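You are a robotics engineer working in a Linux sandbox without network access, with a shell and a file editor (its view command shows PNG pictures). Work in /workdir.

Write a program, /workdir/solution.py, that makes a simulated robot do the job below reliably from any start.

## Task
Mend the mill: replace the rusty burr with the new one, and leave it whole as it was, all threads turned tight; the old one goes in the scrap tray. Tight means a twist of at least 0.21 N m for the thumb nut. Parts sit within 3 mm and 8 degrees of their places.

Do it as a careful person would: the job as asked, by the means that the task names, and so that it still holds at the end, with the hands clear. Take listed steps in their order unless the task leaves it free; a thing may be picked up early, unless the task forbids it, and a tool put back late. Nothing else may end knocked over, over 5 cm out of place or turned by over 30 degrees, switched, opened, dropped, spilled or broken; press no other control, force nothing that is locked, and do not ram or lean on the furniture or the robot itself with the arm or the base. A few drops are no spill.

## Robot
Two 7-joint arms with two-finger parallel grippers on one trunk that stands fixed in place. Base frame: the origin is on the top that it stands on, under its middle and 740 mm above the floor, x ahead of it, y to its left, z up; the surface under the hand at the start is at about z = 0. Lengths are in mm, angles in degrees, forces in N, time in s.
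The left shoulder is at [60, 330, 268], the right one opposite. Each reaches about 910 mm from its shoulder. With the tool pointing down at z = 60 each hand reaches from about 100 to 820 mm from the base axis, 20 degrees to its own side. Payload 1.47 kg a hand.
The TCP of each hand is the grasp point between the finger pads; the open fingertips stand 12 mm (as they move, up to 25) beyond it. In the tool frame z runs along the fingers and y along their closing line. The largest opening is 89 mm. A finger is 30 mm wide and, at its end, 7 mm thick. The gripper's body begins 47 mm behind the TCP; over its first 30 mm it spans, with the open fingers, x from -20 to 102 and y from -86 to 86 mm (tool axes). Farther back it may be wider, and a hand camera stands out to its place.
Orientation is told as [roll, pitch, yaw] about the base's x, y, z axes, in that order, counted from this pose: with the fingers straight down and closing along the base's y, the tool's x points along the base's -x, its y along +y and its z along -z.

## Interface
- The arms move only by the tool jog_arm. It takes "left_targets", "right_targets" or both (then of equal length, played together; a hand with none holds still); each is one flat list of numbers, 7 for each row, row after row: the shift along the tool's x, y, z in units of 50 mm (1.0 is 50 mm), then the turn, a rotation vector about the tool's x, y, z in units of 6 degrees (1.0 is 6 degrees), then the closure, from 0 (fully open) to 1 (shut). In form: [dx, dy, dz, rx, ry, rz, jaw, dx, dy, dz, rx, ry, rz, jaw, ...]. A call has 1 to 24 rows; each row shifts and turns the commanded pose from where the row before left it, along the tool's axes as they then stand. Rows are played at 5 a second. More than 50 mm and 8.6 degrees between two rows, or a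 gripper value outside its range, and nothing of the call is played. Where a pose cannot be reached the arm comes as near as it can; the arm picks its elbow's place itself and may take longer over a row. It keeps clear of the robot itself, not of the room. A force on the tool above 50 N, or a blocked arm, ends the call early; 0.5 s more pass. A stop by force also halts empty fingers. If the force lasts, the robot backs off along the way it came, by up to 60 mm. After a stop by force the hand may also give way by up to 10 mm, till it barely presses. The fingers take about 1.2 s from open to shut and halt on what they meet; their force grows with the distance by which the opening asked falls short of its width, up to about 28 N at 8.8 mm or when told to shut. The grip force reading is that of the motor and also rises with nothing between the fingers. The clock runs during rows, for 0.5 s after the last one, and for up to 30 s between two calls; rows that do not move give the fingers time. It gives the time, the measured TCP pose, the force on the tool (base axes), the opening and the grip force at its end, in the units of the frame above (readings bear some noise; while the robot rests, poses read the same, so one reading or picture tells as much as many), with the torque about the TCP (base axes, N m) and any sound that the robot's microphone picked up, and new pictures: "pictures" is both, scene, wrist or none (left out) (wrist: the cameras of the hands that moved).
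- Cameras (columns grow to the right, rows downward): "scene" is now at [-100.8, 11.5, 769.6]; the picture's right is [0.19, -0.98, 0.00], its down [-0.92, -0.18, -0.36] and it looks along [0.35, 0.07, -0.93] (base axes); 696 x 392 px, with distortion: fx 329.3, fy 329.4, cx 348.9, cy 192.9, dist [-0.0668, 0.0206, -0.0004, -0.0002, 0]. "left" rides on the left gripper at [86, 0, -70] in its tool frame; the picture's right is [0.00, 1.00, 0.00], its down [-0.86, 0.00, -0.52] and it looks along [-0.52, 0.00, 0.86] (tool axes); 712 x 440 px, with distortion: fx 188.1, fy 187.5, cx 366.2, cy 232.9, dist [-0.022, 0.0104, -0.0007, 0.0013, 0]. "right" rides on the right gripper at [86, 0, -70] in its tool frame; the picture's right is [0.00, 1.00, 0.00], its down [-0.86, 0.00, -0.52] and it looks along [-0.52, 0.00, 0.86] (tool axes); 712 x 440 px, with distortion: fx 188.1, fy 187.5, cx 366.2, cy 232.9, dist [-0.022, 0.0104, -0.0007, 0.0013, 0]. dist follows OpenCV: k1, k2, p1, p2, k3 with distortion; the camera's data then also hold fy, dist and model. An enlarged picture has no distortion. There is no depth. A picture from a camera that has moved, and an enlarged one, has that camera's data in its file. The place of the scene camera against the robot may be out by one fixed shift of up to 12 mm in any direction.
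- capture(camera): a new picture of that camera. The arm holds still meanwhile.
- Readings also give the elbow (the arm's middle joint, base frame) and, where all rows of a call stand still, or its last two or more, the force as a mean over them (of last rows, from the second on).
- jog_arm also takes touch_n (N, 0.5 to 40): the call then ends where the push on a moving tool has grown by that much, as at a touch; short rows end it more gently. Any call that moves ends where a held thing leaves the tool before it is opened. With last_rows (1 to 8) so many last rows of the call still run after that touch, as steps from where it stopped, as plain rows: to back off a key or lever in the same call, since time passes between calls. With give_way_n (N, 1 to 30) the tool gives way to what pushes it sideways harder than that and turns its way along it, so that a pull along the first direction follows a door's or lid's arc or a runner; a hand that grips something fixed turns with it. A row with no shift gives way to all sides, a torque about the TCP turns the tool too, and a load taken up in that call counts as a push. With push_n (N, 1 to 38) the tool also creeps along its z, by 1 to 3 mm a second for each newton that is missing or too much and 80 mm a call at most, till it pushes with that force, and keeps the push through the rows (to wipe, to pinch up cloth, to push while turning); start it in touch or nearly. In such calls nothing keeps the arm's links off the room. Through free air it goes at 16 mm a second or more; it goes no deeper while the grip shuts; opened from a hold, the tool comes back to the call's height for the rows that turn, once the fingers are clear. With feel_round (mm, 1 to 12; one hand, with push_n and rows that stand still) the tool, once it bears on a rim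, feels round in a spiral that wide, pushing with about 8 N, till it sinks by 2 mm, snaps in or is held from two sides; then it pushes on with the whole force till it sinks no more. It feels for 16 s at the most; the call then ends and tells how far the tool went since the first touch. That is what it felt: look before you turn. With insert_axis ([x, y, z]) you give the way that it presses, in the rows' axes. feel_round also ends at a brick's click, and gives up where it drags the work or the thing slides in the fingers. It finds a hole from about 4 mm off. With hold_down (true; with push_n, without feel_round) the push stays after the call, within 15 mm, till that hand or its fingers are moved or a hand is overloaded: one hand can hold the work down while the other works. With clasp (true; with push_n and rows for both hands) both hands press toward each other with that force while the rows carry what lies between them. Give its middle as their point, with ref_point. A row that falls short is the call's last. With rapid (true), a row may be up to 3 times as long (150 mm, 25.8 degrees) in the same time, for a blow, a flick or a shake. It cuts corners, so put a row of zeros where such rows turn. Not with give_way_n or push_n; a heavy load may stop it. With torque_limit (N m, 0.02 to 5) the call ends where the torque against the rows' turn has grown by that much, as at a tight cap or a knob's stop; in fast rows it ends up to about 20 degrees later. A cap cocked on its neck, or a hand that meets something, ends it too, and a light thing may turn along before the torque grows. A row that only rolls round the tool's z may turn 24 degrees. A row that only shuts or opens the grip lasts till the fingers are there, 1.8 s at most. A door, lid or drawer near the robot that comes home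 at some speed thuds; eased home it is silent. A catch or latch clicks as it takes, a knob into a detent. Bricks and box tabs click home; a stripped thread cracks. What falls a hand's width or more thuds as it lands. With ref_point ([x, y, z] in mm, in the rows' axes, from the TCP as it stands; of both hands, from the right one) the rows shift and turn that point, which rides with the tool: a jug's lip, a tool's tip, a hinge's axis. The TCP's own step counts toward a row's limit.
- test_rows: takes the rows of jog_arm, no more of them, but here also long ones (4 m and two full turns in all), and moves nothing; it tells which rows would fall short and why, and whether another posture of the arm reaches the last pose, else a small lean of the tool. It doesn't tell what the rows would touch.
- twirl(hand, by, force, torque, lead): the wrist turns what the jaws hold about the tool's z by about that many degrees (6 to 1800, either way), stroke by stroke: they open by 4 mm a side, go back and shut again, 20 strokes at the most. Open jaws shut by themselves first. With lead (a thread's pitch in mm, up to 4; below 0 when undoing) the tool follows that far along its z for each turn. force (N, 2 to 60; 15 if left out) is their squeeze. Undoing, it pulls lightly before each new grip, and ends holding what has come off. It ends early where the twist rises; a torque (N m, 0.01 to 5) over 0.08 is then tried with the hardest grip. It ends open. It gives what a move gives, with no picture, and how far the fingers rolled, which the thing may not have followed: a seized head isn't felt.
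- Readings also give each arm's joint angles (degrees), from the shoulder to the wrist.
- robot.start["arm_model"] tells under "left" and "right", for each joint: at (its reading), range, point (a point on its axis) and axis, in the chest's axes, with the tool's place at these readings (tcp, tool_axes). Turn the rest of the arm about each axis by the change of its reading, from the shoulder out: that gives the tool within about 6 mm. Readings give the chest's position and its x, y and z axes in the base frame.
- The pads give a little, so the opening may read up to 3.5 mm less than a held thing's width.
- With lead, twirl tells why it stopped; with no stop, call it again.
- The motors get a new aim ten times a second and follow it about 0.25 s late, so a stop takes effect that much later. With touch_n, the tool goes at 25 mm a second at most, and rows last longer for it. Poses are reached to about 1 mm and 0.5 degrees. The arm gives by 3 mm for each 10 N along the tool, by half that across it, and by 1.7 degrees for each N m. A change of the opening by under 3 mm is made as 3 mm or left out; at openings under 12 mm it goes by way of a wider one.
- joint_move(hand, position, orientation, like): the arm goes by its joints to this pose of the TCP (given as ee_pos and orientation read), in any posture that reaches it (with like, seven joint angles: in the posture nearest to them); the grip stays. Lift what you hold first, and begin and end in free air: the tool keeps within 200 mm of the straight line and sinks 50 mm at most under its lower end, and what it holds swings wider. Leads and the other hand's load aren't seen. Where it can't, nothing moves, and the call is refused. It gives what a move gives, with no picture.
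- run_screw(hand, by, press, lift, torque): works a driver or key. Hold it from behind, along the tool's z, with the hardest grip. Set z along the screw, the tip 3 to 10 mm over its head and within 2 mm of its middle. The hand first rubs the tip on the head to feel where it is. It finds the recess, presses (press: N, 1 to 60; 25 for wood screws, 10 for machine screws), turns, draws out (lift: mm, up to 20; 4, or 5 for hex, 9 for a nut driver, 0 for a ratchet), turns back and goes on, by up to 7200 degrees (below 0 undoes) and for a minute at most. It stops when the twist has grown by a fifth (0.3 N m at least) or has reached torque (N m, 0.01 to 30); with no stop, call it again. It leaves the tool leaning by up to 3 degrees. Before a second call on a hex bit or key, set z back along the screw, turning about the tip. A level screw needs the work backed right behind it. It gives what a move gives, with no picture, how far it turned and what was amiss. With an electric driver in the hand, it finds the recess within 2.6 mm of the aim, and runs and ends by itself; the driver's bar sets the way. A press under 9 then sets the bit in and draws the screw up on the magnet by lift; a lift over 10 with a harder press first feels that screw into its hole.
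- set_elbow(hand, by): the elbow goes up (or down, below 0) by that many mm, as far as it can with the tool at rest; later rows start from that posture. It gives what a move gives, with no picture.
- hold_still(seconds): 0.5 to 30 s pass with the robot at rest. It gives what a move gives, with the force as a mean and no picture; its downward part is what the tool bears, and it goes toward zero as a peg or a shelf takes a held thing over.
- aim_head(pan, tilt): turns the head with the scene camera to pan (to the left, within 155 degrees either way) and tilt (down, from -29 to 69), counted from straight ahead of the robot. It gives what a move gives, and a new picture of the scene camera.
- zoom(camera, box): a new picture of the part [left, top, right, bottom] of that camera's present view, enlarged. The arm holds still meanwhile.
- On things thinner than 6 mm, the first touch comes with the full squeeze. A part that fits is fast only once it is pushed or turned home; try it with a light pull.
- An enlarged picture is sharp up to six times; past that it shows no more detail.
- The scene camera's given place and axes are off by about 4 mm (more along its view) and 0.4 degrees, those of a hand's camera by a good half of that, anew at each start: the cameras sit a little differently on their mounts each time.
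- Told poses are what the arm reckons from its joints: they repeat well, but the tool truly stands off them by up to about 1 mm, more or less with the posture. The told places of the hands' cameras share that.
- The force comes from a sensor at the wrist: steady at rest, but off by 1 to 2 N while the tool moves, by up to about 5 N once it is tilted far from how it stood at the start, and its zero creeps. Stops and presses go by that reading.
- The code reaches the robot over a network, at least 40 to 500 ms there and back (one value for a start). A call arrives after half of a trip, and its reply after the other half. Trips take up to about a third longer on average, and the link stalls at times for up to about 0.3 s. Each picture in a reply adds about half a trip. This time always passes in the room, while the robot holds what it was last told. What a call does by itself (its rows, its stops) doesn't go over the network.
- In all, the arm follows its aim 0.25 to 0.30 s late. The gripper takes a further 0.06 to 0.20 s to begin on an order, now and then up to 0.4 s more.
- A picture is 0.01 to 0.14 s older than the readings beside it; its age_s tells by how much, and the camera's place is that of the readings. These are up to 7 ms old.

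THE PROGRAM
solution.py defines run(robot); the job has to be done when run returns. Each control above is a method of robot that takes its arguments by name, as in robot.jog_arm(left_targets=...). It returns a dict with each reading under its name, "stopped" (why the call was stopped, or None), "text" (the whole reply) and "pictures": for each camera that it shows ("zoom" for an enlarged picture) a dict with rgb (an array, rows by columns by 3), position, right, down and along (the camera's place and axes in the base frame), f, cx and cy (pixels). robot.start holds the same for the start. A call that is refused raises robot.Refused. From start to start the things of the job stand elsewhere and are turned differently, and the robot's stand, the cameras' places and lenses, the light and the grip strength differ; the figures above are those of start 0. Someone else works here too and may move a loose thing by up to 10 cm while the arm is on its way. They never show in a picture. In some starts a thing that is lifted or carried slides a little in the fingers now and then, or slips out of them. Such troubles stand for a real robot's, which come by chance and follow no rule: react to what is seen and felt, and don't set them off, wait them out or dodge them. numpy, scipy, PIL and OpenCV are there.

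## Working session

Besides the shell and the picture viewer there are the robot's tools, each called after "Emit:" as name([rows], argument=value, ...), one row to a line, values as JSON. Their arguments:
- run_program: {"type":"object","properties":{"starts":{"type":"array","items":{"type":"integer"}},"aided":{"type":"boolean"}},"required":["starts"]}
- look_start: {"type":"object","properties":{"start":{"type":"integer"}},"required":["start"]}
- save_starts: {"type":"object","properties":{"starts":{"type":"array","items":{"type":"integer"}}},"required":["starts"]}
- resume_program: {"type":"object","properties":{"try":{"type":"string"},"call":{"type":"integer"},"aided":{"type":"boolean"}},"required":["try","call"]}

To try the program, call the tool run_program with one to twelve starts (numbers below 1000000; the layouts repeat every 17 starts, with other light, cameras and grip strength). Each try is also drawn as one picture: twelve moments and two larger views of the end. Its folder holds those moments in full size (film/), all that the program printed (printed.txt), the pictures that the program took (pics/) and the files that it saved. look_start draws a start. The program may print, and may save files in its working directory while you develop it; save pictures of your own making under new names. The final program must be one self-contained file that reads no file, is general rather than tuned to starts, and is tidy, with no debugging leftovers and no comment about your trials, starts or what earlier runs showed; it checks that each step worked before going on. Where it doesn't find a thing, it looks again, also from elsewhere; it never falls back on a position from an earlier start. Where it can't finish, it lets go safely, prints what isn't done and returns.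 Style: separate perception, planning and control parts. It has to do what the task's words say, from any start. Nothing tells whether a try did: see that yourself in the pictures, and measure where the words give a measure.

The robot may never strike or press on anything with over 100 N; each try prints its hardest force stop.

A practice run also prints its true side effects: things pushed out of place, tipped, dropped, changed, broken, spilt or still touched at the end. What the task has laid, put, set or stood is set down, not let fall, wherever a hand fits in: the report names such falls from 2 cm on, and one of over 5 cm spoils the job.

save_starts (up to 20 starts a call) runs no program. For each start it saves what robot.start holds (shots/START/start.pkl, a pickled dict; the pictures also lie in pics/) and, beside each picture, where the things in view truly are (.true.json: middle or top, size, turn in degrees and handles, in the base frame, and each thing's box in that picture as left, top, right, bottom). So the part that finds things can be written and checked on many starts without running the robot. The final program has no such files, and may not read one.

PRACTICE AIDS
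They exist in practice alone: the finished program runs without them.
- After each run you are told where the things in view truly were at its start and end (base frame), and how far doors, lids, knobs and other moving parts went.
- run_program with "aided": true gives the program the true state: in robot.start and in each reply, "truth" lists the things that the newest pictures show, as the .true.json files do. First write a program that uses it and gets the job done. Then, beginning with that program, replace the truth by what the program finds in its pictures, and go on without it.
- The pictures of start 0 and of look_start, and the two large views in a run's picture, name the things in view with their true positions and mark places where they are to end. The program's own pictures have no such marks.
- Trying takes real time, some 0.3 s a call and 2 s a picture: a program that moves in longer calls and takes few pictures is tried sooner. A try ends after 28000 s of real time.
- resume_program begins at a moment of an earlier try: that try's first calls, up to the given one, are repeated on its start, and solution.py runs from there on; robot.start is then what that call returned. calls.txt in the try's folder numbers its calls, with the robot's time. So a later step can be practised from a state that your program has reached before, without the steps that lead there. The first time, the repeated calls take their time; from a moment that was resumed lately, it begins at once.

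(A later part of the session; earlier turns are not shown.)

```bash
cd /workdir; cat src/c_perception.py
```

```text
# ----------------------------------------------------------------------------------------------------
# Perception
# ----------------------------------------------------------------------------------------------------

class Grid:
    """Square cells in a level plane; the first index runs along x."""

    def __init__(self, low, high, step):
        self.low, self.step = np.asarray(low, float), step
        self.shape = tuple(int(n) + 1 for n in (np.asarray(high) - self.low) / step)

    def place(self, cell):
        return self.low + self.step * np.asarray(cell, float)

    def points(self, z):
        return at_height(self.place(np.moveaxis(np.indices(self.shape), 0, -1)), z)

    def lookup(self, values, places):
        cells = np.rint((np.asarray(places)[..., :2] - self.low) / self.step).astype(int)
        cells = np.clip(cells, 0, np.array(self.shape) - 1)
        return values[cells[..., 0], cells[..., 1]]


TABLE = Grid((-150, -750), (850, 750), 5)
WORK_AREA = Grid((20, -560), (600, 560), 20)


class Camera:
    def __init__(self, picture):
        self.eye = np.array(picture["position"], float)
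        self.axes = np.array([picture[key] for key in ("right", "down", "along")], float)
        self.focal = np.array([picture["f"], picture.get("fy") or picture["f"]], float)
        self.centre = np.array([picture["cx"], picture["cy"]], float)
        self.dist = picture.get("dist")
        self.size = np.array(np.shape(picture["rgb"])[1::-1])

    def project(self, points):
        local = (np.asarray(points, float) - self.eye) @ self.axes.T
        flat = np.clip(local[..., :2] / np.maximum(local[..., 2:], 1e-3), -4, 4)
        if self.dist is not None:
            k1, k2, p1, p2, k3 = self.dist
            x, y = flat[..., 0], flat[..., 1]
            r2 = x * x + y * y
            gain = 1 + r2 * (k1 + r2 * (k2 + r2 * k3))
            flat = np.stack([x * gain + 2 * p1 * x * y + p2 * (r2 + 2 * x * x),
                             y * gain + 2 * p2 * x * y + p1 * (r2 + 2 * y * y)], -1)
        return flat * self.focal + self.centre

    def shows(self, pixels, border=4):
        return np.all((pixels > border) & (pixels < self.size - 1 - border), axis=-1)

    def pixels_per_mm(self, point):
        return float(self.focal[0] / max((np.asarray(point) - self.eye) @ self.axes[2], 1.0))

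    def extent(self):
        """The middle and half-sides of the part of the work area that is in view."""
        points = WORK_AREA.points(0).reshape(-1, 3)
        points = points[self.shows(self.project(points))]
        low, high = (points.min(0), points.max(0)) if len(points) else (np.zeros(3), np.zeros(3))
        return (low + high) / 2, (high - low)[:2] / 2 + WORK_AREA.step

    def box_round(self, point, radius):
        """The part of the picture, in its own proportions, that shows a ball round a point."""
        half = self.size * np.clip(radius * self.pixels_per_mm(point) / self.size[1], 1 / 12, 0.5)
        middle = np.clip(self.project(point), half, self.size - half)
        return [int(round(v)) for v in (*(middle - half), *(middle + half))]


class View(Camera):
    """A picture with the camera that took it."""

    def __init__(self, picture):
        super().__init__(picture)
        self.rgb = np.asarray(picture["rgb"], np.float32)[..., :3]

    def sample(self, image, pixels):
        pixels = np.asarray(pixels, np.float32)
        return cv2.remap(image, pixels, None, cv2.INTER_LINEAR, borderMode=cv2.BORDER_REPLICATE)

    def colours(self, points):
        """Brightness, warmth (red over blue) and redness (red over green) at these points, as logarithms."""
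        pixels = self.project(points)
        rgb = self.sample(cv2.GaussianBlur(self.rgb, (0, 0), 1.0), pixels if pixels.ndim == 3 else pixels[None])
        r, g, b = np.moveaxis(np.log(rgb + 4), -1, 0)
        return np.stack([g, r - b, r - g], -1).reshape(np.shape(points)), self.shows(pixels)

    @cached_property
    def table_colour(self):
        """The commonest colour of the work area, which is that of the bare table under this light."""
        colours, shown = self.colours(Grid((90, -450), (420, 450), 6).points(0))
        if shown.sum() < 50:
            colours, shown = self.colours(Grid(self.eye[:2] - 300, self.eye[:2] + 300, 6).points(0))
        colours = colours[shown]
        beige = (colours[:, 0] > np.log(60)) & (colours[:, 1] > 0.12) & (colours[:, 1] < 0.8) & (colours[:, 2] > -0.08)
        return np.median(colours[beige] if beige.any() else colours, axis=0)

    def has(self, name, points):
        """Tells which of these points show in a colour."""
        colours, shown = self.colours(points)
        return colour_matches(name, colours - self.table_colour) & shown

    def share_in(self, name, points):
        return float(self.has(name, points).mean())

    def likeness(self, kind, points):
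        """Grades from 0 to 1 how much these points look like a part, rather than like the table or a shadow on it."""
        colours, shown = self.colours(points)
        bare = shown & colour_matches("table", colours - self.table_colour)
        table = np.median(colours[bare], axis=0) if bare.any() else self.table_colour
        light, warmth, redness = np.moveaxis(colours - table, -1, 0)
        grade = {"brass": (warmth - redness - 0.15) / 0.2,
                 "black": (-light - 0.9) / 0.7,
                 "steel": np.minimum((-redness - 0.01) / 0.03, np.minimum(-light / 0.2, (light + 1.2) / 0.3)),
                 "rust": np.minimum((redness - 0.06) / 0.1, (warmth - redness) / 0.08)}[kind.colour]
        if kind is CRANK:
            grade = np.maximum(grade, (redness - 0.08) / 0.12)
        return (np.clip(grade, 0, 1) * shown).astype(np.float32)


def colour_matches(name, colour):
    """Tells whether a colour, counted from that of the table, is the one named."""
    light, warmth, redness = np.moveaxis(colour, -1, 0)
    return {"table": (light > -0.75) & (np.abs(warmth - 0.03) < 0.15) & (np.abs(redness - 0.25 * warmth) < 0.045),
            "brass": (light > -1.3) & (warmth > 0.1) & (redness < 0.45),
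            "black": (light < -0.6) & (warmth < 0.25) & (redness < 0.2),
            "steel": (light > -0.9) & (warmth < -0.08) & (redness < 0.06),
            "rust": (light < -0.2) & (redness > 0.1),
            "red": (redness > 0.28) & (warmth - redness < 0.12)}[name]


@dataclass
class Sighting:
    foot: np.ndarray
    yaw: float
    pitch: float = 0.0
    support: float = 0.0    # how much of the outline or silhouette the picture bears out
    lie: Lie = None         # how it lies, if it has fallen over

    def place(self, outline):
        """The outline's points, tangents and wall normals in the base frame."""
        axes = turned(self.yaw, self.pitch)
        return outline[:, :3] @ axes.T + self.foot, outline[:, 3:6] @ axes.T, outline[:, 6:] @ axes.T


def better(*sightings):
    return max(filter(None, sightings), key=lambda sighting: sighting.support, default=None)


def facing(view, points, walls):
    return np.sum((view.eye - points) * walls, axis=1) >= 0


def edge_directions(view, image, grid, z):
    """The edges in a level plane, as the cosine and sine of twice their normal's angle, faded where weak."""
    pixels = view.project(grid.points(z))
    plane = view.sample(image, pixels)
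    dx, dy = (cv2.Sobel(plane, cv2.CV_32F, *order, scale=1 / 8) for order in ((0, 1), (1, 0)))
    weight = view.shows(pixels) / ((dx * dx + dy * dy).sum(-1) + 0.002)
    return [(part.sum(-1) * weight).astype(np.float32) for part in (dx * dx - dy * dy, 2 * dx * dy)]


class Scan:
    """Slides a template over a level plane within a span of a point, and keeps the best score and yaw for each place."""

    def __init__(self, centre, span, radius, step):
        self.z, self.border = centre[2], int(radius / step) + 2
        margin = self.border * step
        self.grid = Grid(centre[:2] - span - margin, centre[:2] + span + margin, step)
        self.template = Grid(centre[:2] - margin, centre[:2] + margin + step / 2, step)
        self.scores, self.yaws = np.full(self.grid.shape, -1.0), np.zeros(self.grid.shape)

    def add(self, yaw, layers):
        scores = sum(cv2.filter2D(plane, -1, template, borderType=cv2.BORDER_CONSTANT) for plane, template in layers)
        self.yaws[scores > self.scores] = yaw
        self.scores = np.maximum(self.scores, scores)

    def peaks(self, count):
        inner = self.scores[self.border:-self.border, self.border:-self.border]
        cells = np.argwhere((inner == ndimage.maximum_filter(inner, 7)) & (inner > 0.2)) + self.border
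        cells = sorted(map(tuple, cells), key=lambda cell: -self.scores[cell])[:count]
        return [Sighting(at_height(self.grid.place(cell), self.z), self.yaws[cell], support=self.scores[cell]) for cell in cells]


def likely_places(view, outline, centre, span, yaws, step, count):
    """The places within a span of a point, at its height, where an outline matches the picture best."""
    scan = Scan(centre, span, np.linalg.norm(outline[:, :2], axis=1).max(), step)
    image = cv2.GaussianBlur(np.log(view.rgb + 15), (0, 0), max(0.6, 0.6 * step * view.pixels_per_mm(centre)))
    planes = {z: edge_directions(view, image, scan.grid, centre[2] + z) for z in np.unique(outline[:, 2])}
    for yaw in yaws:
        points, tangents, walls = Sighting(np.zeros(3), yaw).place(outline)
        shown = facing(view, points + centre, walls)
        cells = np.rint(points[:, :2] / step).astype(int) + scan.border
        twice_normal = (tangents[:, 1] ** 2 - tangents[:, 0] ** 2, -2 * tangents[:, 0] * tangents[:, 1])
        layers = []
        for z, plane in planes.items():
            used = shown & (outline[:, 2] == z)
            for directions, wanted in zip(plane, twice_normal):
                template = np.zeros(scan.template.shape, np.float32)
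                np.add.at(template, tuple(cells[used].T), wanted[used] / shown.sum())
                layers.append((directions, template))
        scan.add(yaw, layers)
    return scan.peaks(count)


def nearest_edges(view, points, tangents, reach):
    """Looks across an outline for the strongest edge within reach (in pixels) of each of its points."""
    pixels = view.project(points)
    along = view.project(points + 0.1 * tangents) - pixels
    along /= np.linalg.norm(along, axis=1, keepdims=True) + 1e-9
    across = along[:, ::-1] * [-1, 1]
    steps = np.arange(-reach - 2, reach + 2.1, 0.5)
    line = pixels[:, None] + steps[:, None] * across[:, None]
    profile = np.mean([view.sample(view.rgb, line + k * along[:, None]) for k in (-1.5, -0.5, 0.5, 1.5)], axis=0)
    slope = 2 * np.linalg.norm(ndimage.gaussian_filter1d(profile, 1.8, axis=1, order=1), axis=2)
    contrast = slope / (profile.mean(2) + 25)
    pick = 4 + np.argmax((contrast * np.exp(-0.5 * (steps / reach) ** 2))[:, 4:-4], axis=1)
    rows = np.arange(len(points))
    pick += np.argmax([slope[rows, pick + k] for k in range(-3, 4)], axis=0) - 3
    before, peak, after = (slope[rows, pick + k] for k in (-1, 0, 1))
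    offset = steps[pick] + 0.25 * (before - after) / np.minimum(before - 2 * peak + after, -1e-6)
    found = (peak >= before) & (peak >= after) & (contrast[rows, pick] > 0.035) & view.shows(pixels)
    return pixels + np.where(found, offset, 0)[:, None] * across, across, found


def fit_outline(view, outline, guess, free="xy", reach=2.0):
    """Moves an outline onto the edges in a picture. Free are those named of x, y, z, turn (t) and pitch (p)."""
    scale = view.pixels_per_mm(guess.foot + outline[:, :3].mean(0))
    state = np.array([*guess.foot, guess.yaw, guess.pitch], float)
    chosen = [i for i, name in enumerate("xyztp") if name in free]

    def sighting(values):
        full = state.copy()
        full[chosen] = values
        return Sighting(full[:3], *full[3:])

    result = guess
    for window in (reach, reach, reach / 2, 0.6, 0.6):
        points, tangents, walls = result.place(outline)
        shown = facing(view, points, walls)
        edges, across, found = nearest_edges(view, points, tangents, max(window * scale, 2.0))
        found &= shown
        if found.sum() < 12:
            return Sighting(guess.foot, guess.yaw, guess.pitch)

        def misses(values):
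            return np.sum((view.project(sighting(values).place(outline)[0]) - edges) * across, axis=1)[found]

        fit = least_squares(misses, state[chosen], loss="cauchy", f_scale=max(window * scale / 4, 0.4))
        state[chosen] = fit.x
        result = sighting(fit.x)
    result.support = float(np.sum(np.abs(fit.fun) < max(0.35 * scale, 0.6)) / shown.sum())
    return result


def has_colour(view, kind, sighting):
    """Checks the top face all round the bore."""
    return view.share_in(kind.colour, sighting.place(arc(*kind.face))[0]) > 0.45


def is_overturned(view, kind, sighting):
    """The nut has nearly the same outline either way up."""
    return kind is NUT and fit_outline(view, OVERTURNED_NUT_OUTLINE, sighting, reach=3.0).support > sighting.support


def shows_mouth(view, kind, sighting):
    """Tells, from near by, that the wide end of the bore is on top."""
    narrow, wide = (better(Sighting(None, 0), *likely_places(view, arc(radius, kind.top), sighting.foot, 2, [0], 0.2, count=1))
                    for radius in (BORE, MOUTH))
    return wide.support > narrow.support


def find_part(view, kind, centre, span, yaw=None):
    """Finds a part that stands upright within a span of a point, at that point's height."""
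    step = 1.2 if kind in (CRANK, HOPPER) else 0.7
    if not kind.period:
        yaws = [0.0]
    elif yaw is None or kind is COLLAR:
        yaws = np.arange(0, kind.period, 8 if kind is HOPPER else 5)
    else:
        yaws = yaw + np.arange(-6, 7, 3)
    guesses = likely_places(view, kind.outline, centre, span, yaws, step, count=6)
    fits = [fit_outline(view, kind.outline, guess, "xyt" if kind.period else "xy") for guess in guesses]
    return better(*(fit for fit in fits if fit.support > 0.55 and np.all(np.abs(fit.foot - centre)[:2] < np.add(span, 1))
                    and has_colour(view, kind, fit) and not is_overturned(view, kind, fit)))


def silhouette(view, lie, foot, yaw, grid, z):
    """The cells of a grid at a height that lie in line with a fallen part."""
    mask = np.zeros(grid.shape, np.uint8)
    for solid in lie.solids:
        rays = solid @ turned(yaw).T + foot - view.eye
        places = view.eye[:2] + rays[:, :2] * (z - view.eye[2]) / rays[:, 2:]
        sixteenths = np.rint(16 * (places - grid.low) / grid.step)[:, ::-1].astype(np.int32)
        cv2.fillConvexPoly(mask, cv2.convexHull(sixteenths), 1, shift=4)
    return mask.astype(np.float32)


def covered_places(view, kind, lie, centre, span, yaws, step, count):
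    """The places within a span of a point where a fallen part's silhouette is filled with its colours, and not its fringe."""
    scan, z = Scan(centre, span, lie.radius + 15, step), centre[2] + 12
    likeness = view.likeness(kind, scan.grid.points(z))
    for yaw in yaws:
        inside = silhouette(view, lie, centre, yaw, scan.template, z)
        fringe = cv2.dilate(inside, np.ones((3, 3)), iterations=round(2.5 / step)) - inside
        scan.add(yaw, [(likeness, inside / inside.sum() - fringe / fringe.sum())])
    return scan.peaks(count)


def find_fallen(view, kind, centre, span):
    """Finds all places within a span of a point where a part seems to lie as it fell."""
    found = []
    for lie in LIES.get(kind, ()):
        yaws, turns = (np.arange(0, lie.period, 6), np.arange(-10, 11, 2)) if lie.period else ([0], np.zeros(1))
        for guess in covered_places(view, kind, lie, centre, span, yaws, 1.2 + 0.6 * (kind is CRANK), count=4):
            for fit in covered_places(view, kind, lie, guess.foot, 5, guess.yaw + turns, 0.6, count=1):
                fit.lie = lie
                found.append(fit)
    return [fit for fit in found if fit.support > 0.55]


def find_on_spindle(view, kind, axis, yaw, heights):
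    """Measures how high a part sits on the spindle and how it is turned, from guesses at these heights."""
    free, pitch = {CRANK: ("ztp", 8)}.get(kind, ("zt" if kind.period else "z", 0))
    fits = [fit_outline(view, kind.outline, Sighting(at_height(axis, z), yaw + turn, pitch), free)
            for z in heights for turn in ((-8, 0, 8) if kind.period else (0,))]
    return better(*(fit for fit in fits if fit.support > 0.4 and has_colour(view, kind, fit)))


def find_mill(view, centre, span):
    """Finds the whole mill by the hopper's rim and the nut. Its height is left free, as the camera's may be off."""
    guesses = likely_places(view, MILL_OUTLINE, at_height(centre, 0), span, [0.0], 1.2, count=5)
    fits = [fit_outline(view, MILL_OUTLINE, guess, "xyz") for guess in guesses]
    return better(*(fit for fit in fits if fit.support > 0.45 and abs(fit.foot[2]) < 40
                    and has_colour(view, NUT, Sighting(fit.foot + (0, 0, NUT.seat), 0))))


def find_tray(view, centre, span):
    """Finds the tray by its red rim."""
    guesses = likely_places(view, TRAY_OUTLINE, at_height(centre, 0), span, np.arange(0, 180, 3), 1.6, count=6)
    return better(*(guess for guess in guesses if guess.support > 0.5 and view.share_in("red", guess.place(TRAY_RIM)[0]) > 0.5))


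def bridge_heading(view, foot, guess):
    """Measures which way the hopper's black bridge lies across its brass bowl; None where that is not plain."""
    headings = guess + np.arange(-25, 25.1, 0.5)
    along = np.concatenate([np.arange(-45, -19), np.arange(20, 46)])
    warmth = []
    for half in (5.8, 8.8):
        local = np.array([(x, side * half, 42) for x in along for side in (-1, 1)])
        warmth.append(view.colours(np.array([foot + local @ turned(heading).T for heading in headings]))[0][..., 1])
    contrast = ndimage.gaussian_filter1d(np.clip(warmth[1] - warmth[0], -0.5, 0.5).mean(1), 2)
    note("bridge", contrast.max())
    return float(headings[np.argmax(contrast)]) if contrast.max() > 0.12 else None


def seated_heading(view, kind, foot, guess):
    if kind is HOPPER:
        return bridge_heading(view, foot, guess)
    found = find_on_spindle(view, kind, foot, guess, [foot[2]])
    return found and found.yaw


def crank_heading(views, axis, guess=None):
    """Measures which way the crank points on the mill. Its black arm and wooden knob give the first guess."""
    hub = at_height(axis, CRANK.seat)
    if guess is None:
        votes = np.zeros(100)
        for view in views:
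            for name, radius, z in (("black", 58, 4), ("black", 68, 4), ("rust", 90, 30), ("rust", 90, 36)):
                votes += view.has(name, hub + at_height(radius * unit(3.6 * np.arange(100)).T, z))
        guess = 3.6 * np.argmax(ndimage.uniform_filter1d(votes, 3, mode="wrap"))
    headings = []
    for view in views:
        fits = [fit_outline(view, CRANK_ARM, Sighting(hub, guess + turn), "t") for turn in np.arange(-9, 10, 3)]
        best = max(fits, key=lambda fit: fit.support)
        if best.support > 0.35:
            headings.append(best.yaw)
    return float(np.median(headings)) if headings else None


def calibrate(places, tool_frames):
    """Solves for the spindle's place and the camera's shift on its mount, from where it was seen at several yaws."""
    system = np.vstack([np.hstack([np.eye(3)[:, :2], -axes]) for axes in tool_frames] + [0.02 * np.eye(5)[2:]])
    seen = np.hstack([*places, np.zeros(3)])
    solution = np.linalg.lstsq(system, seen, rcond=None)[0]
    return at_height(solution, 0), solution[2:], float(np.abs(system @ solution - seen).max())


@cache
def bare_table(view):
    """The cells of the table that a picture shows to be bare."""
    bare = ndimage.binary_opening(view.has("table", TABLE.points(0)), np.ones((3, 3)))
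    labels, _ = ndimage.label(bare)
    return bare & (np.bincount(labels.ravel())[labels] > 500)


def signed_distance(inside):
    """How far each cell of the table lies inside a region; below zero outside of it."""
    return TABLE.step * (ndimage.distance_transform_edt(inside) - ndimage.distance_transform_edt(~inside))


def inland(view):
    """How far each cell lies inside the table's edge."""
    bare = bare_table(view)
    top = np.zeros(TABLE.shape, np.uint8)
    if bare.any():
        cv2.fillConvexPoly(top, cv2.convexHull(np.argwhere(bare)[:, ::-1].astype(np.int32)), 1)
    return signed_distance(top > 0)
```

```bash
cd /workdir; cat src/d_planning.py
```

```text
# ----------------------------------------------------------------------------------------------------
# Planning. A stance is a pose of a hand: x, y and z of the TCP, and yaw. The fingers point straight
# down, unless a pitch follows.
# ----------------------------------------------------------------------------------------------------

FINGER_REACH = 25       # fingertips beyond the TCP, near a grip
FINGER_PLAY = 14        # the hand opens this much wider than a part
LOOSE_HEIGHT = 55       # higher than any loose part on the table
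CARRYING_HEIGHT = 32    # of a load over the open table; it clears the tray's rim
OVER_MILL = 175         # the TCP's height where the fingertips clear the whole mill
HIGH = 390
TWIST_LIMIT = 150
CHART_DOUBT = 20        # an unknown thing may stand this much nearer than the pictures show
TILTS = (-12, 66)       # the hand's pitch as it takes a fallen part, and as it stands it up
CRANK_LEAD = 3.2        # the crank is seated this far anticlockwise, as the nut drags it back
ROBOT = [(0, 0, 50, 800), (48, 0, 28, 800), (60, 330, 60, 800), (60, -330, 60, 800)]    # trunk and arm mounts, as discs


class Reach:
    """The geometry of one arm. In polar terms a stance is azimuth, radius and the twist of the wrist."""

    def __init__(self, model, chest):
        self.model, self.chest = model, np.asarray(chest, float)
        self.shoulder = (self.chest + model["point"][0])[:2]

    def tool_pose(self, joints):
        points = np.array([*self.model["point"], self.model["tcp"]], float)
        axes, frame = np.array(self.model["axis"], float), np.array(self.model["tool_axes"], float)
        for i, change in enumerate(np.radians(np.subtract(joints, self.model["at"]))):
            turn = Rotation.from_rotvec(axes[i] * change / np.linalg.norm(axes[i])).as_matrix().T
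            points[i + 1:] = (points[i + 1:] - points[i]) @ turn + points[i]
            axes[i + 1:] = axes[i + 1:] @ turn
            frame = frame @ turn
        return self.chest + points[-1], frame.T

    def polar(self, stances):
        stances = np.asarray(stances, float)
        x, y = np.moveaxis(stances[..., :2] - self.shoulder, -1, 0)
        azimuth = np.degrees(np.arctan2(y, x))
        return np.stack([azimuth, np.hypot(x, y), wrap(stances[..., 3] - azimuth - 180)], -1)

    def stances(self, polar, z):
        azimuth, radius, twist = np.moveaxis(np.asarray(polar, float), -1, 0)
        x, y = radius * unit(azimuth)
        return np.stack([x + self.shoulder[0], y + self.shoulder[1], z + 0 * x, azimuth + 180 + twist], -1)

    def solve(self, position, axes, guess, swivel):
        """The joint angles near a guess that give a pose of the tool, with the third joint at an angle."""
        def misses(others):
            reached, reached_axes = self.tool_pose(np.insert(others, 2, swivel))
            return np.hstack([reached - position, 100 * (reached_axes - axes).ravel()])

        return np.insert(least_squares(misses, np.delete(guess, 2)).x, 2, swivel)

    def posture(self, stance):
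        """Joint angles for a stance, with the whole arm in one upright plane."""
        azimuth, _, twist = self.polar(stance)
        sense = np.sign(self.model["axis"][0][2])
        return self.solve(stance[:3], tool_axes(stance[3]), [sense * azimuth, 0, 0, 120, 0, 60, -sense * twist], 0)

    def high_stance(self, place):
        """A stance above everything on the table, as near to a place as the arm gets up there."""
        azimuth, radius, _ = self.polar([*place[:2], 0, 0])
        return self.stances([azimuth, np.clip(radius, 270, 430), 0], HIGH)

    def margin(self, places, nearest=170, farthest=705):
        """How far places lie inside the ring that the hand reaches."""
        radius = np.linalg.norm(np.asarray(places)[..., :2] - self.shoulder, axis=-1)
        return np.minimum(radius - nearest, farthest - radius)


@dataclass(eq=False)
class Part:
    kind: Kind
    foot: np.ndarray
    yaw: float
    place: str                  # "mill" (on its seat), "spindle" (short of it), "table", "tray", "hand" or "lost"
    lie: Lie = None             # how it lies, if it has fallen over; foot and yaw are then the lie's
    fell: bool = False          # it may be upside down
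    askew: bool = False         # it may sit badly in the fingers, and wants a new grip
    bumps: list = field(default_factory=list)       # the hand's yaws at which it met something on its way down
    mill_turn: float = 0.0      # the grip's turn with which it came off the mill
    grip_turn: float = 0.0      # the hand's yaw counted from the part's
    grip_width: float = 0.0
    grip_offset: np.ndarray = field(default_factory=lambda: np.zeros(3))    # the foot from the TCP, tool axes

    @property
    def loose(self):
        return self.place in ("table", "tray")

    @property
    def shape(self):
        return self.lie or self.kind

    def update(self, sighting):
        self.foot, self.lie = sighting.foot, sighting.lie
        if self.shape.period:
            self.yaw += wrap(sighting.yaw - self.yaw, self.shape.period)

    def discs(self):
        return [(*(self.foot[:2] + x * unit(self.yaw)), radius, self.foot[2] + top) for x, radius, top in self.shape.discs]

    def penalty(self, stances):
        return 60 * sum(np.abs(wrap(np.array(stances)[:, 3] - yaw)) < 45 for yaw in self.bumps)

    def hold(self, turn):
        """The stance and the width for gripping a fallen part, with the hand turned from it by a multiple of 90."""
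        x, y, width = self.lie.holds[round(turn / 90) % 2]
        return np.array([*(self.foot + turned(self.yaw) @ (x, y, FINGER_REACH + 2)), self.yaw + turn]), width

    def grip_stance(self, yaw):
        return np.array([*self.foot[:2], self.foot[2] + self.kind.tips + FINGER_REACH, yaw])

    def held_stance(self, foot, yaw):
        """The stance in which the hand holds this part with its foot at a place."""
        return np.array([*(foot - tool_axes(yaw) @ self.grip_offset), yaw])


def hand_discs(width, held=None):
    """Upright discs that cover the hand and its load: x and y in the frame of its yaw, radius, bottom from the TCP."""
    half = (width + FINGER_PLAY) / 2
    discs = [(0, 0, 48, 47), (-45, 0, 36, 47), (-78, 0, 32, 47)]
    for side in (-1, 1):
        discs += [(0, side * (half + 3), 17, -FINGER_REACH), (0, side * (half + 22), 20, 0), (0, side * 54, 32, 47)]
    if held:
        bottom = -held.grip_offset[2]
        discs += [(*(x * unit(-held.grip_turn)), radius, bottom - 0.2 * x) for x, radius, _ in held.shape.discs]
    return np.array(discs, float)


def leaning_discs(lie, side):
    """The same for a hand that leans over with a fallen part, and for the wrist behind it, which bends to one side."""
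    x, y, _ = lie.holds[-1]
    return np.array([(0, 0, 45, -FINGER_REACH), (x, y, lie.radius - abs(y), -FINGER_REACH), (55, -52, 36, -10),
                     (55, 52, 36, -10), (110, 0, 50, -5), (200, 0, 50, 30), (225, 70 * side, 55, 30)])


def leaning_height(lie):
    """The TCP's height at which a leaning hand, or the fallen part in it, meets the table."""
    x, y, _ = lie.holds[0]
    corners = (np.vstack(lie.solids) - (x, y, FINGER_REACH + 4)) @ turned(0, TILTS[1] - TILTS[0]).T
    return max(FINGER_REACH, -corners[:, 2].min())


def disc_places(stances, discs):
    """The x and y of each of the hand's discs in each stance."""
    cos, sin = unit(stances[..., 3:])
    return stances[..., :1] + cos * discs[:, 0] - sin * discs[:, 1], stances[..., 1:2] + sin * discs[:, 0] + cos * discs[:, 1]


class Bench:
    """What is known of the table: the mill, the tray, the parts, and where something else stands."""

    def __init__(self):
        self.mill = self.tray = None
        self.parts = {}
        self.avoided = []
        self.open_space = self.inland = np.zeros(TABLE.shape)

    def build_mill(self):
        for kind in (OLD_BURR, BUSH, HOPPER, COLLAR, CRANK, NUT):
            self.parts[kind] = Part(kind, at_height(self.mill.foot, kind.seat), self.mill.yaw, "mill")

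    def held(self):
        return next((part for part in self.parts.values() if part.place == "hand"), None)

    def seat_yaw(self, kind):
        return self.mill.yaw + CRANK_LEAD * (kind is CRANK)

    def in_tray(self, places, margin=0.0):
        local = (np.asarray(places)[..., :2] - self.tray.foot[:2]) @ turned(self.tray.yaw)[:2, :2]
        return np.all(np.abs(local) < np.divide(TRAY_SIZE, 2) + margin, axis=-1)

    def has_room_at(self, place, part):
        """Tells whether a part can lie at a place, or something else is known to be there."""
        x, y, radius, _ = np.transpose([*ROBOT, *self.obstacles(apart_from=part)])
        return TABLE.lookup(self.open_space, place) > -40 and np.all(np.hypot(x - place[0], y - place[1]) > 0.8 * radius)

    def obstacles(self, apart_from=None):
        """Upright discs that cover all known things: x, y, radius and top."""
        discs = [(*self.mill.foot[:2], MILL_RADIUS, 50), (*self.mill.foot[:2], 8, STUD_TOP)]
        discs += [(x, y, 7, TRAY_HEIGHT) for x, y, _ in self.tray.place(TRAY_RIM)[0][::4]]
        for part in self.parts.values():
            if part is not apart_from and part.place not in ("hand", "lost"):
                discs += part.discs()
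        return np.array([*discs, *self.avoided])

    def chart(self, views):
        """Takes all that is neither bare table nor a known thing as tall, and notes each cell's distance from it."""
        cells = TABLE.points(0)[..., :2]
        bare = np.any([bare_table(view) for view in views], axis=0) | self.in_tray(cells)
        for x, y, radius, _ in (*ROBOT, *self.obstacles()):
            bare |= np.linalg.norm(cells - (x, y), axis=-1) < radius + 22
        self.open_space = signed_distance(~ndimage.binary_opening(~bare, np.ones((7, 7)))) - CHART_DOUBT

    def clearance(self, stances, discs, apart_from=None):
        """The least gap between the hand's discs and anything that stands up to them, for each stance."""
        x, y = disc_places(stances, discs)
        gaps = TABLE.lookup(self.open_space, np.stack([x, y], -1)) - discs[:, 2]
        for ox, oy, radius, top in (*ROBOT, *self.obstacles(apart_from)):
            gap = np.hypot(x - ox, y - oy) - radius - discs[:, 2]
            gaps = np.where(stances[..., 2:3] + discs[:, 3] < top + 6, np.minimum(gaps, gap), gaps)
        return gaps.min(-1)

    def lowest(self, stances, discs):
        """The least height of the TCP at which the hand's discs pass over the known things near them, for each stance."""
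        x, y = disc_places(stances, discs)
        floors = np.full(x.shape, float(CARRYING_HEIGHT))
        for ox, oy, radius, top in self.obstacles():
            floors = np.where(np.hypot(x - ox, y - oy) < radius + discs[:, 2] + 14, np.maximum(floors, top + 10), floors)
        return (floors - discs[:, 3]).max(-1)

    def safe_height(self):
        """The TCP's height at which the fingertips pass over all known things."""
        return self.obstacles()[:, 3].max() + 12 + FINGER_REACH


def ease(bench, reach, stances, discs, apart_from=None):
    """Rates stances by the room round the hand and the twist of the wrist."""
    twist = np.abs(reach.polar(stances)[..., 2])
    room = np.minimum(bench.clearance(stances, discs, apart_from), 45)
    return np.where(twist < TWIST_LIMIT, room - 0.04 * twist - 0.5 * np.maximum(twist - 120, 0), -np.inf)


def best_first(stances, scores, count=12):
    return [stances[i] for i in np.argsort(-scores)[:count] if np.isfinite(scores[i])]


def perch(bench, reach, place):
    """A high stance as near to a place as the hand gets without jutting over the table's edge, where a wall may stand."""
    wanted = reach.high_stance(place)
    azimuth, radius, _ = reach.polar(wanted)
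    stances = reach.stances([(azimuth + turn, r, 0) for turn in range(-90, 91, 10) for r in (radius, 270)], HIGH)
    jut = np.maximum(60 - TABLE.lookup(bench.inland, stances[:, :2] - 90 * unit(stances[:, 3]).T), 0)
    return stances[np.argmin(np.linalg.norm(stances[:, :2] - wanted[:2], axis=1) + 20 * jut)]


def viewing_stances(bench, reach, place, twist, aside):
    """Ways to hold the hand over a place, so far aside that the camera is nearer to it, best first.

    They have room, lie within reach, and come near to a wanted twist.
    """
    twists = np.arange(-135, 136, 15)
    yaws = reach.polar([*place[:2], 0, 0])[0] + 180 + twists
    polar = reach.polar([(*(place[:2] + aside * unit(yaw)), 0, yaw) for yaw in yaws])
    polar[:, 1] = np.clip(polar[:, 1], 150, 665)
    stances = reach.stances(polar, bench.safe_height())
    return best_first(stances, ease(bench, reach, stances, hand_discs(NUT.width)) - 0.1 * np.abs(twists - twist), len(twists))


def grip_stances(bench, reach, part):
    """Ways to take a part, best first. The way in which it came off the mill is sure to put it back."""
    turns = np.arange(0, 360, 180 if part.kind.period >= 180 else 30)
    stances = np.array([part.grip_stance(part.yaw + part.mill_turn + turn) for turn in turns])
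    if part.loose:
        scores = ease(bench, reach, stances, hand_discs(part.kind.width), part)
        scores[0] += 25 * (part.kind is not NEW_BURR)
    else:
        scores = ease(bench, reach, stances + (0, 0, LOOSE_HEIGHT, 0), hand_discs(part.kind.width), part)
    return best_first(stances, scores - part.penalty(stances))


def holding_stances(bench, reach, part):
    """Ways to take a fallen part as it lies, best first. Only with the hand not turned from it can it be stood up."""
    stances, widths = zip(*(part.hold(turn) for turn in range(0, 360, 180 // len(part.lie.holds))))
    scores = np.array([ease(bench, reach, stance, hand_discs(width), part) for stance, width in zip(stances, widths)])
    scores[0] += 50 * (scores[0] > 0)
    return best_first(stances, scores - part.penalty(stances))


def seating_stances(bench, reach, part):
    """Ways to hold a part on its seat in the mill, best first: as it came off, else turned so that it looks the same."""
    turns = part.grip_turn + np.arange(0, 360, part.kind.period or 30)
    seat = at_height(bench.mill.foot, part.kind.seat)
    stances = np.array([part.held_stance(seat, bench.seat_yaw(part.kind) + turn) for turn in turns])
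    scores = ease(bench, reach, stances + (0, 0, 2 * LOOSE_HEIGHT, 0), hand_discs(part.kind.width))
    return best_first(stances, scores + 60 * (np.abs(wrap(turns - part.mill_turn)) < 15) * (part.kind is not NEW_BURR))


def free_spots(bench, reaches, twists):
    """Places on the table that are in easy reach of these arms, each with the yaws of these twists of the first arm."""
    spots = Grid((120, -600), (600, 600), 20).points(0).reshape(-1, 3)
    spots = spots[np.all([reach.margin(spots, 220, 620) > 0 for reach in reaches], axis=0) & ~bench.in_tray(spots)]
    azimuths = reaches[0].polar(np.hstack([spots, spots[:, :1]]))[:, 0]
    return [(spot, azimuth + 180 + twist) for spot, azimuth in zip(spots, azimuths) for twist in twists]


def parking_stances(bench, reach, part, start, taker):
    """Free spots on the table for a held part, best first. They lie near by, well within reach, and suit the next grip."""
    stances = np.array([part.held_stance(*spot) for spot in free_spots(bench, (reach, taker), np.arange(-120, 121, 30))])
    discs = hand_discs(part.kind.width, part)
    next_grips = stances + (0, 0, 0, (0 if part.lie else part.mill_turn) - part.grip_turn)
    fit = (bench.clearance(stances, discs) > 12) & (ease(bench, taker, next_grips, hand_discs(part.kind.width)) > 5)
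    twisting = np.abs(reach.polar(stances)[:, 2] - reach.polar(start)[2])
    way = np.mean([np.linalg.norm(stances[:, :2] - end[:2], axis=1) for end in (start, bench.mill.foot)], 0) + 0.7 * twisting
    brink = np.maximum(160 - TABLE.lookup(bench.inland, stances), 0) - np.minimum(taker.margin(stances, 280, 590), 0)
    return best_first(stances, np.where(fit, ease(bench, reach, stances, discs) - 0.08 * way - 0.3 * brink, -np.inf), 30)[::3]


def leaning_stances(bench, reach, part, start):
    """Places to stand a fallen part up, best first. The hand leans over sideways, which keeps the wrist off the table."""
    spots = free_spots(bench, (reach,), (-135, -115, -95, -75, 75, 95, 115, 135))
    stances = np.array([(*spot[:2], FINGER_REACH, yaw) for spot, yaw in spots])
    twists = reach.polar(stances)[:, 2]
    room = np.where(twists < 0, *(bench.clearance(stances, leaning_discs(part.lie, side)) for side in (1, -1)))
    room = np.minimum(room, bench.clearance(stances, hand_discs(part.grip_width) - (20, 0, 0, 0)) + 10)
    room = np.minimum(room, reach.margin(stances[:, :2] + 225 * unit(stances[:, 3]).T, 240, 640))
    way = np.linalg.norm(stances[:, :2] - start[:2], axis=1) + np.abs(twists - reach.polar(start)[2])
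    brink = np.maximum(160 - TABLE.lookup(bench.inland, stances), 0)
    return best_first(stances, np.where(room > -12, np.minimum(room, 40) - 0.02 * way - 0.1 * brink, -np.inf), 30)[::2]


def tray_stances(bench, reach, part):
    """Ways to stand a held part in the tray, best first."""
    axes = turned(bench.tray.yaw)
    spots = np.array([bench.tray.foot + axes @ (x, y, TRAY_FLOOR) for x in (-22, 0, 22) for y in (-8, 0, 8)])
    stances = np.array([part.held_stance(spot, yaw) for spot in spots for yaw in range(0, 360, 30)])
    scores = ease(bench, reach, stances, hand_discs(part.kind.width)) + 3 * np.minimum(reach.margin(stances), 10)
    return best_first(stances, scores - 0.5 * np.linalg.norm(stances[:, :2] - bench.tray.foot[:2], axis=1))


class Roadmap:
    """The cheapest ways from a stance through a polar lattice. Tight places make a stretch count for more.

    An empty hand travels over all known things. A loaded one keeps its load low, and rises only where it must.
    """
    FIRST, STEP, SHAPE = np.array([-140, 150, -TWIST_LIMIT]), np.array([3.5, 20, 20]), (81, 29, 16)
    WEIGHTS = np.array([1, 1, 0, 3])

    def __init__(self, bench, reach, start, discs):
        self.bench, self.reach, self.start, self.discs = bench, reach, start, discs
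        cells = np.argwhere(np.ones(self.SHAPE))
        self.polar, self.cells = self.FIRST + self.STEP * cells, cKDTree(cells)
        stances = self.stances(self.polar)
        rates = (1 + 0.04 * np.maximum(25 - bench.clearance(stances, discs), 0) ** 2
                 + (stances[:, 2] - stances[:, 2].min()) / 30 - np.minimum(reach.margin(stances, 250, 620), 0) / 30)
        a, b = self.cells.query_pairs(1.8, output_type="ndarray").T
        costs = np.linalg.norm((stances[a] - stances[b]) * self.WEIGHTS, axis=1) * (rates[a] + rates[b])
        self.before = csgraph.dijkstra(coo_matrix((costs, (a, b)), (len(cells),) * 2), False, self.node(start), True)[1]

    def node(self, stance):
        return self.cells.query((self.reach.polar(stance) - self.FIRST) / self.STEP)[1]

    def stances(self, polar):
        stances = self.reach.stances(polar, self.bench.safe_height())
        if self.bench.held():
            stances[:, 2] = self.bench.lowest(stances, self.discs)
        return stances

    def route(self, goal):
        """A path to a stance over a goal; None if it would be tighter anywhere than at its ends."""
        nodes = [self.node(goal)]
        while self.before[nodes[0]] >= 0:
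            nodes.insert(0, self.before[nodes[0]])
        first, last = self.reach.polar([self.start, goal])
        corners = np.array([first, *self.polar[nodes[1:-1]], last])
        corners[1:-1] = ndimage.uniform_filter1d(corners, 3, axis=0)[1:-1]
        steps = np.linalg.norm(np.diff(self.reach.stances(corners, 0), axis=0) * self.WEIGHTS, axis=1)
        gone = np.cumsum([0, *steps])
        marks = np.linspace(0, gone[-1], min(int(gone[-1] / 26) + 2, 21))
        polar = np.transpose([np.interp(marks, gone, values) for values in corners.T])
        path = self.stances(polar)
        gaps = self.bench.clearance(path, self.discs)
        if gaps.min() < min(gaps[0], gaps[-1], 0) - 5:
            return None
        if self.bench.held():
            path[:, 2] = ndimage.maximum_filter1d(path[:, 2], 3)
            return list(path)
        path[:, 2] = np.interp(polar[:, 1], (450, 620), (max(self.start[2], path[0, 2]), path[0, 2]))
        return [*path[1:], np.array([*goal[:2], self.bench.safe_height(), goal[3]])]


def fitness(bench, reach, other):
    """Rates an arm as the worker: it has to reach the mill, clear of the other's shoulder, and should reach the rest."""
    at_mill = min(reach.margin(bench.mill.foot, 150, 665), distance(bench.mill.foot, other.shoulder) - 190)
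    loose = [reach.margin(bench.parts[NEW_BURR].foot), reach.margin(bench.tray.foot) + 15]
    return 4 * min(at_mill, 0) + 0.2 * min(at_mill, 150) + np.clip(loose, -15, 30).sum()
```

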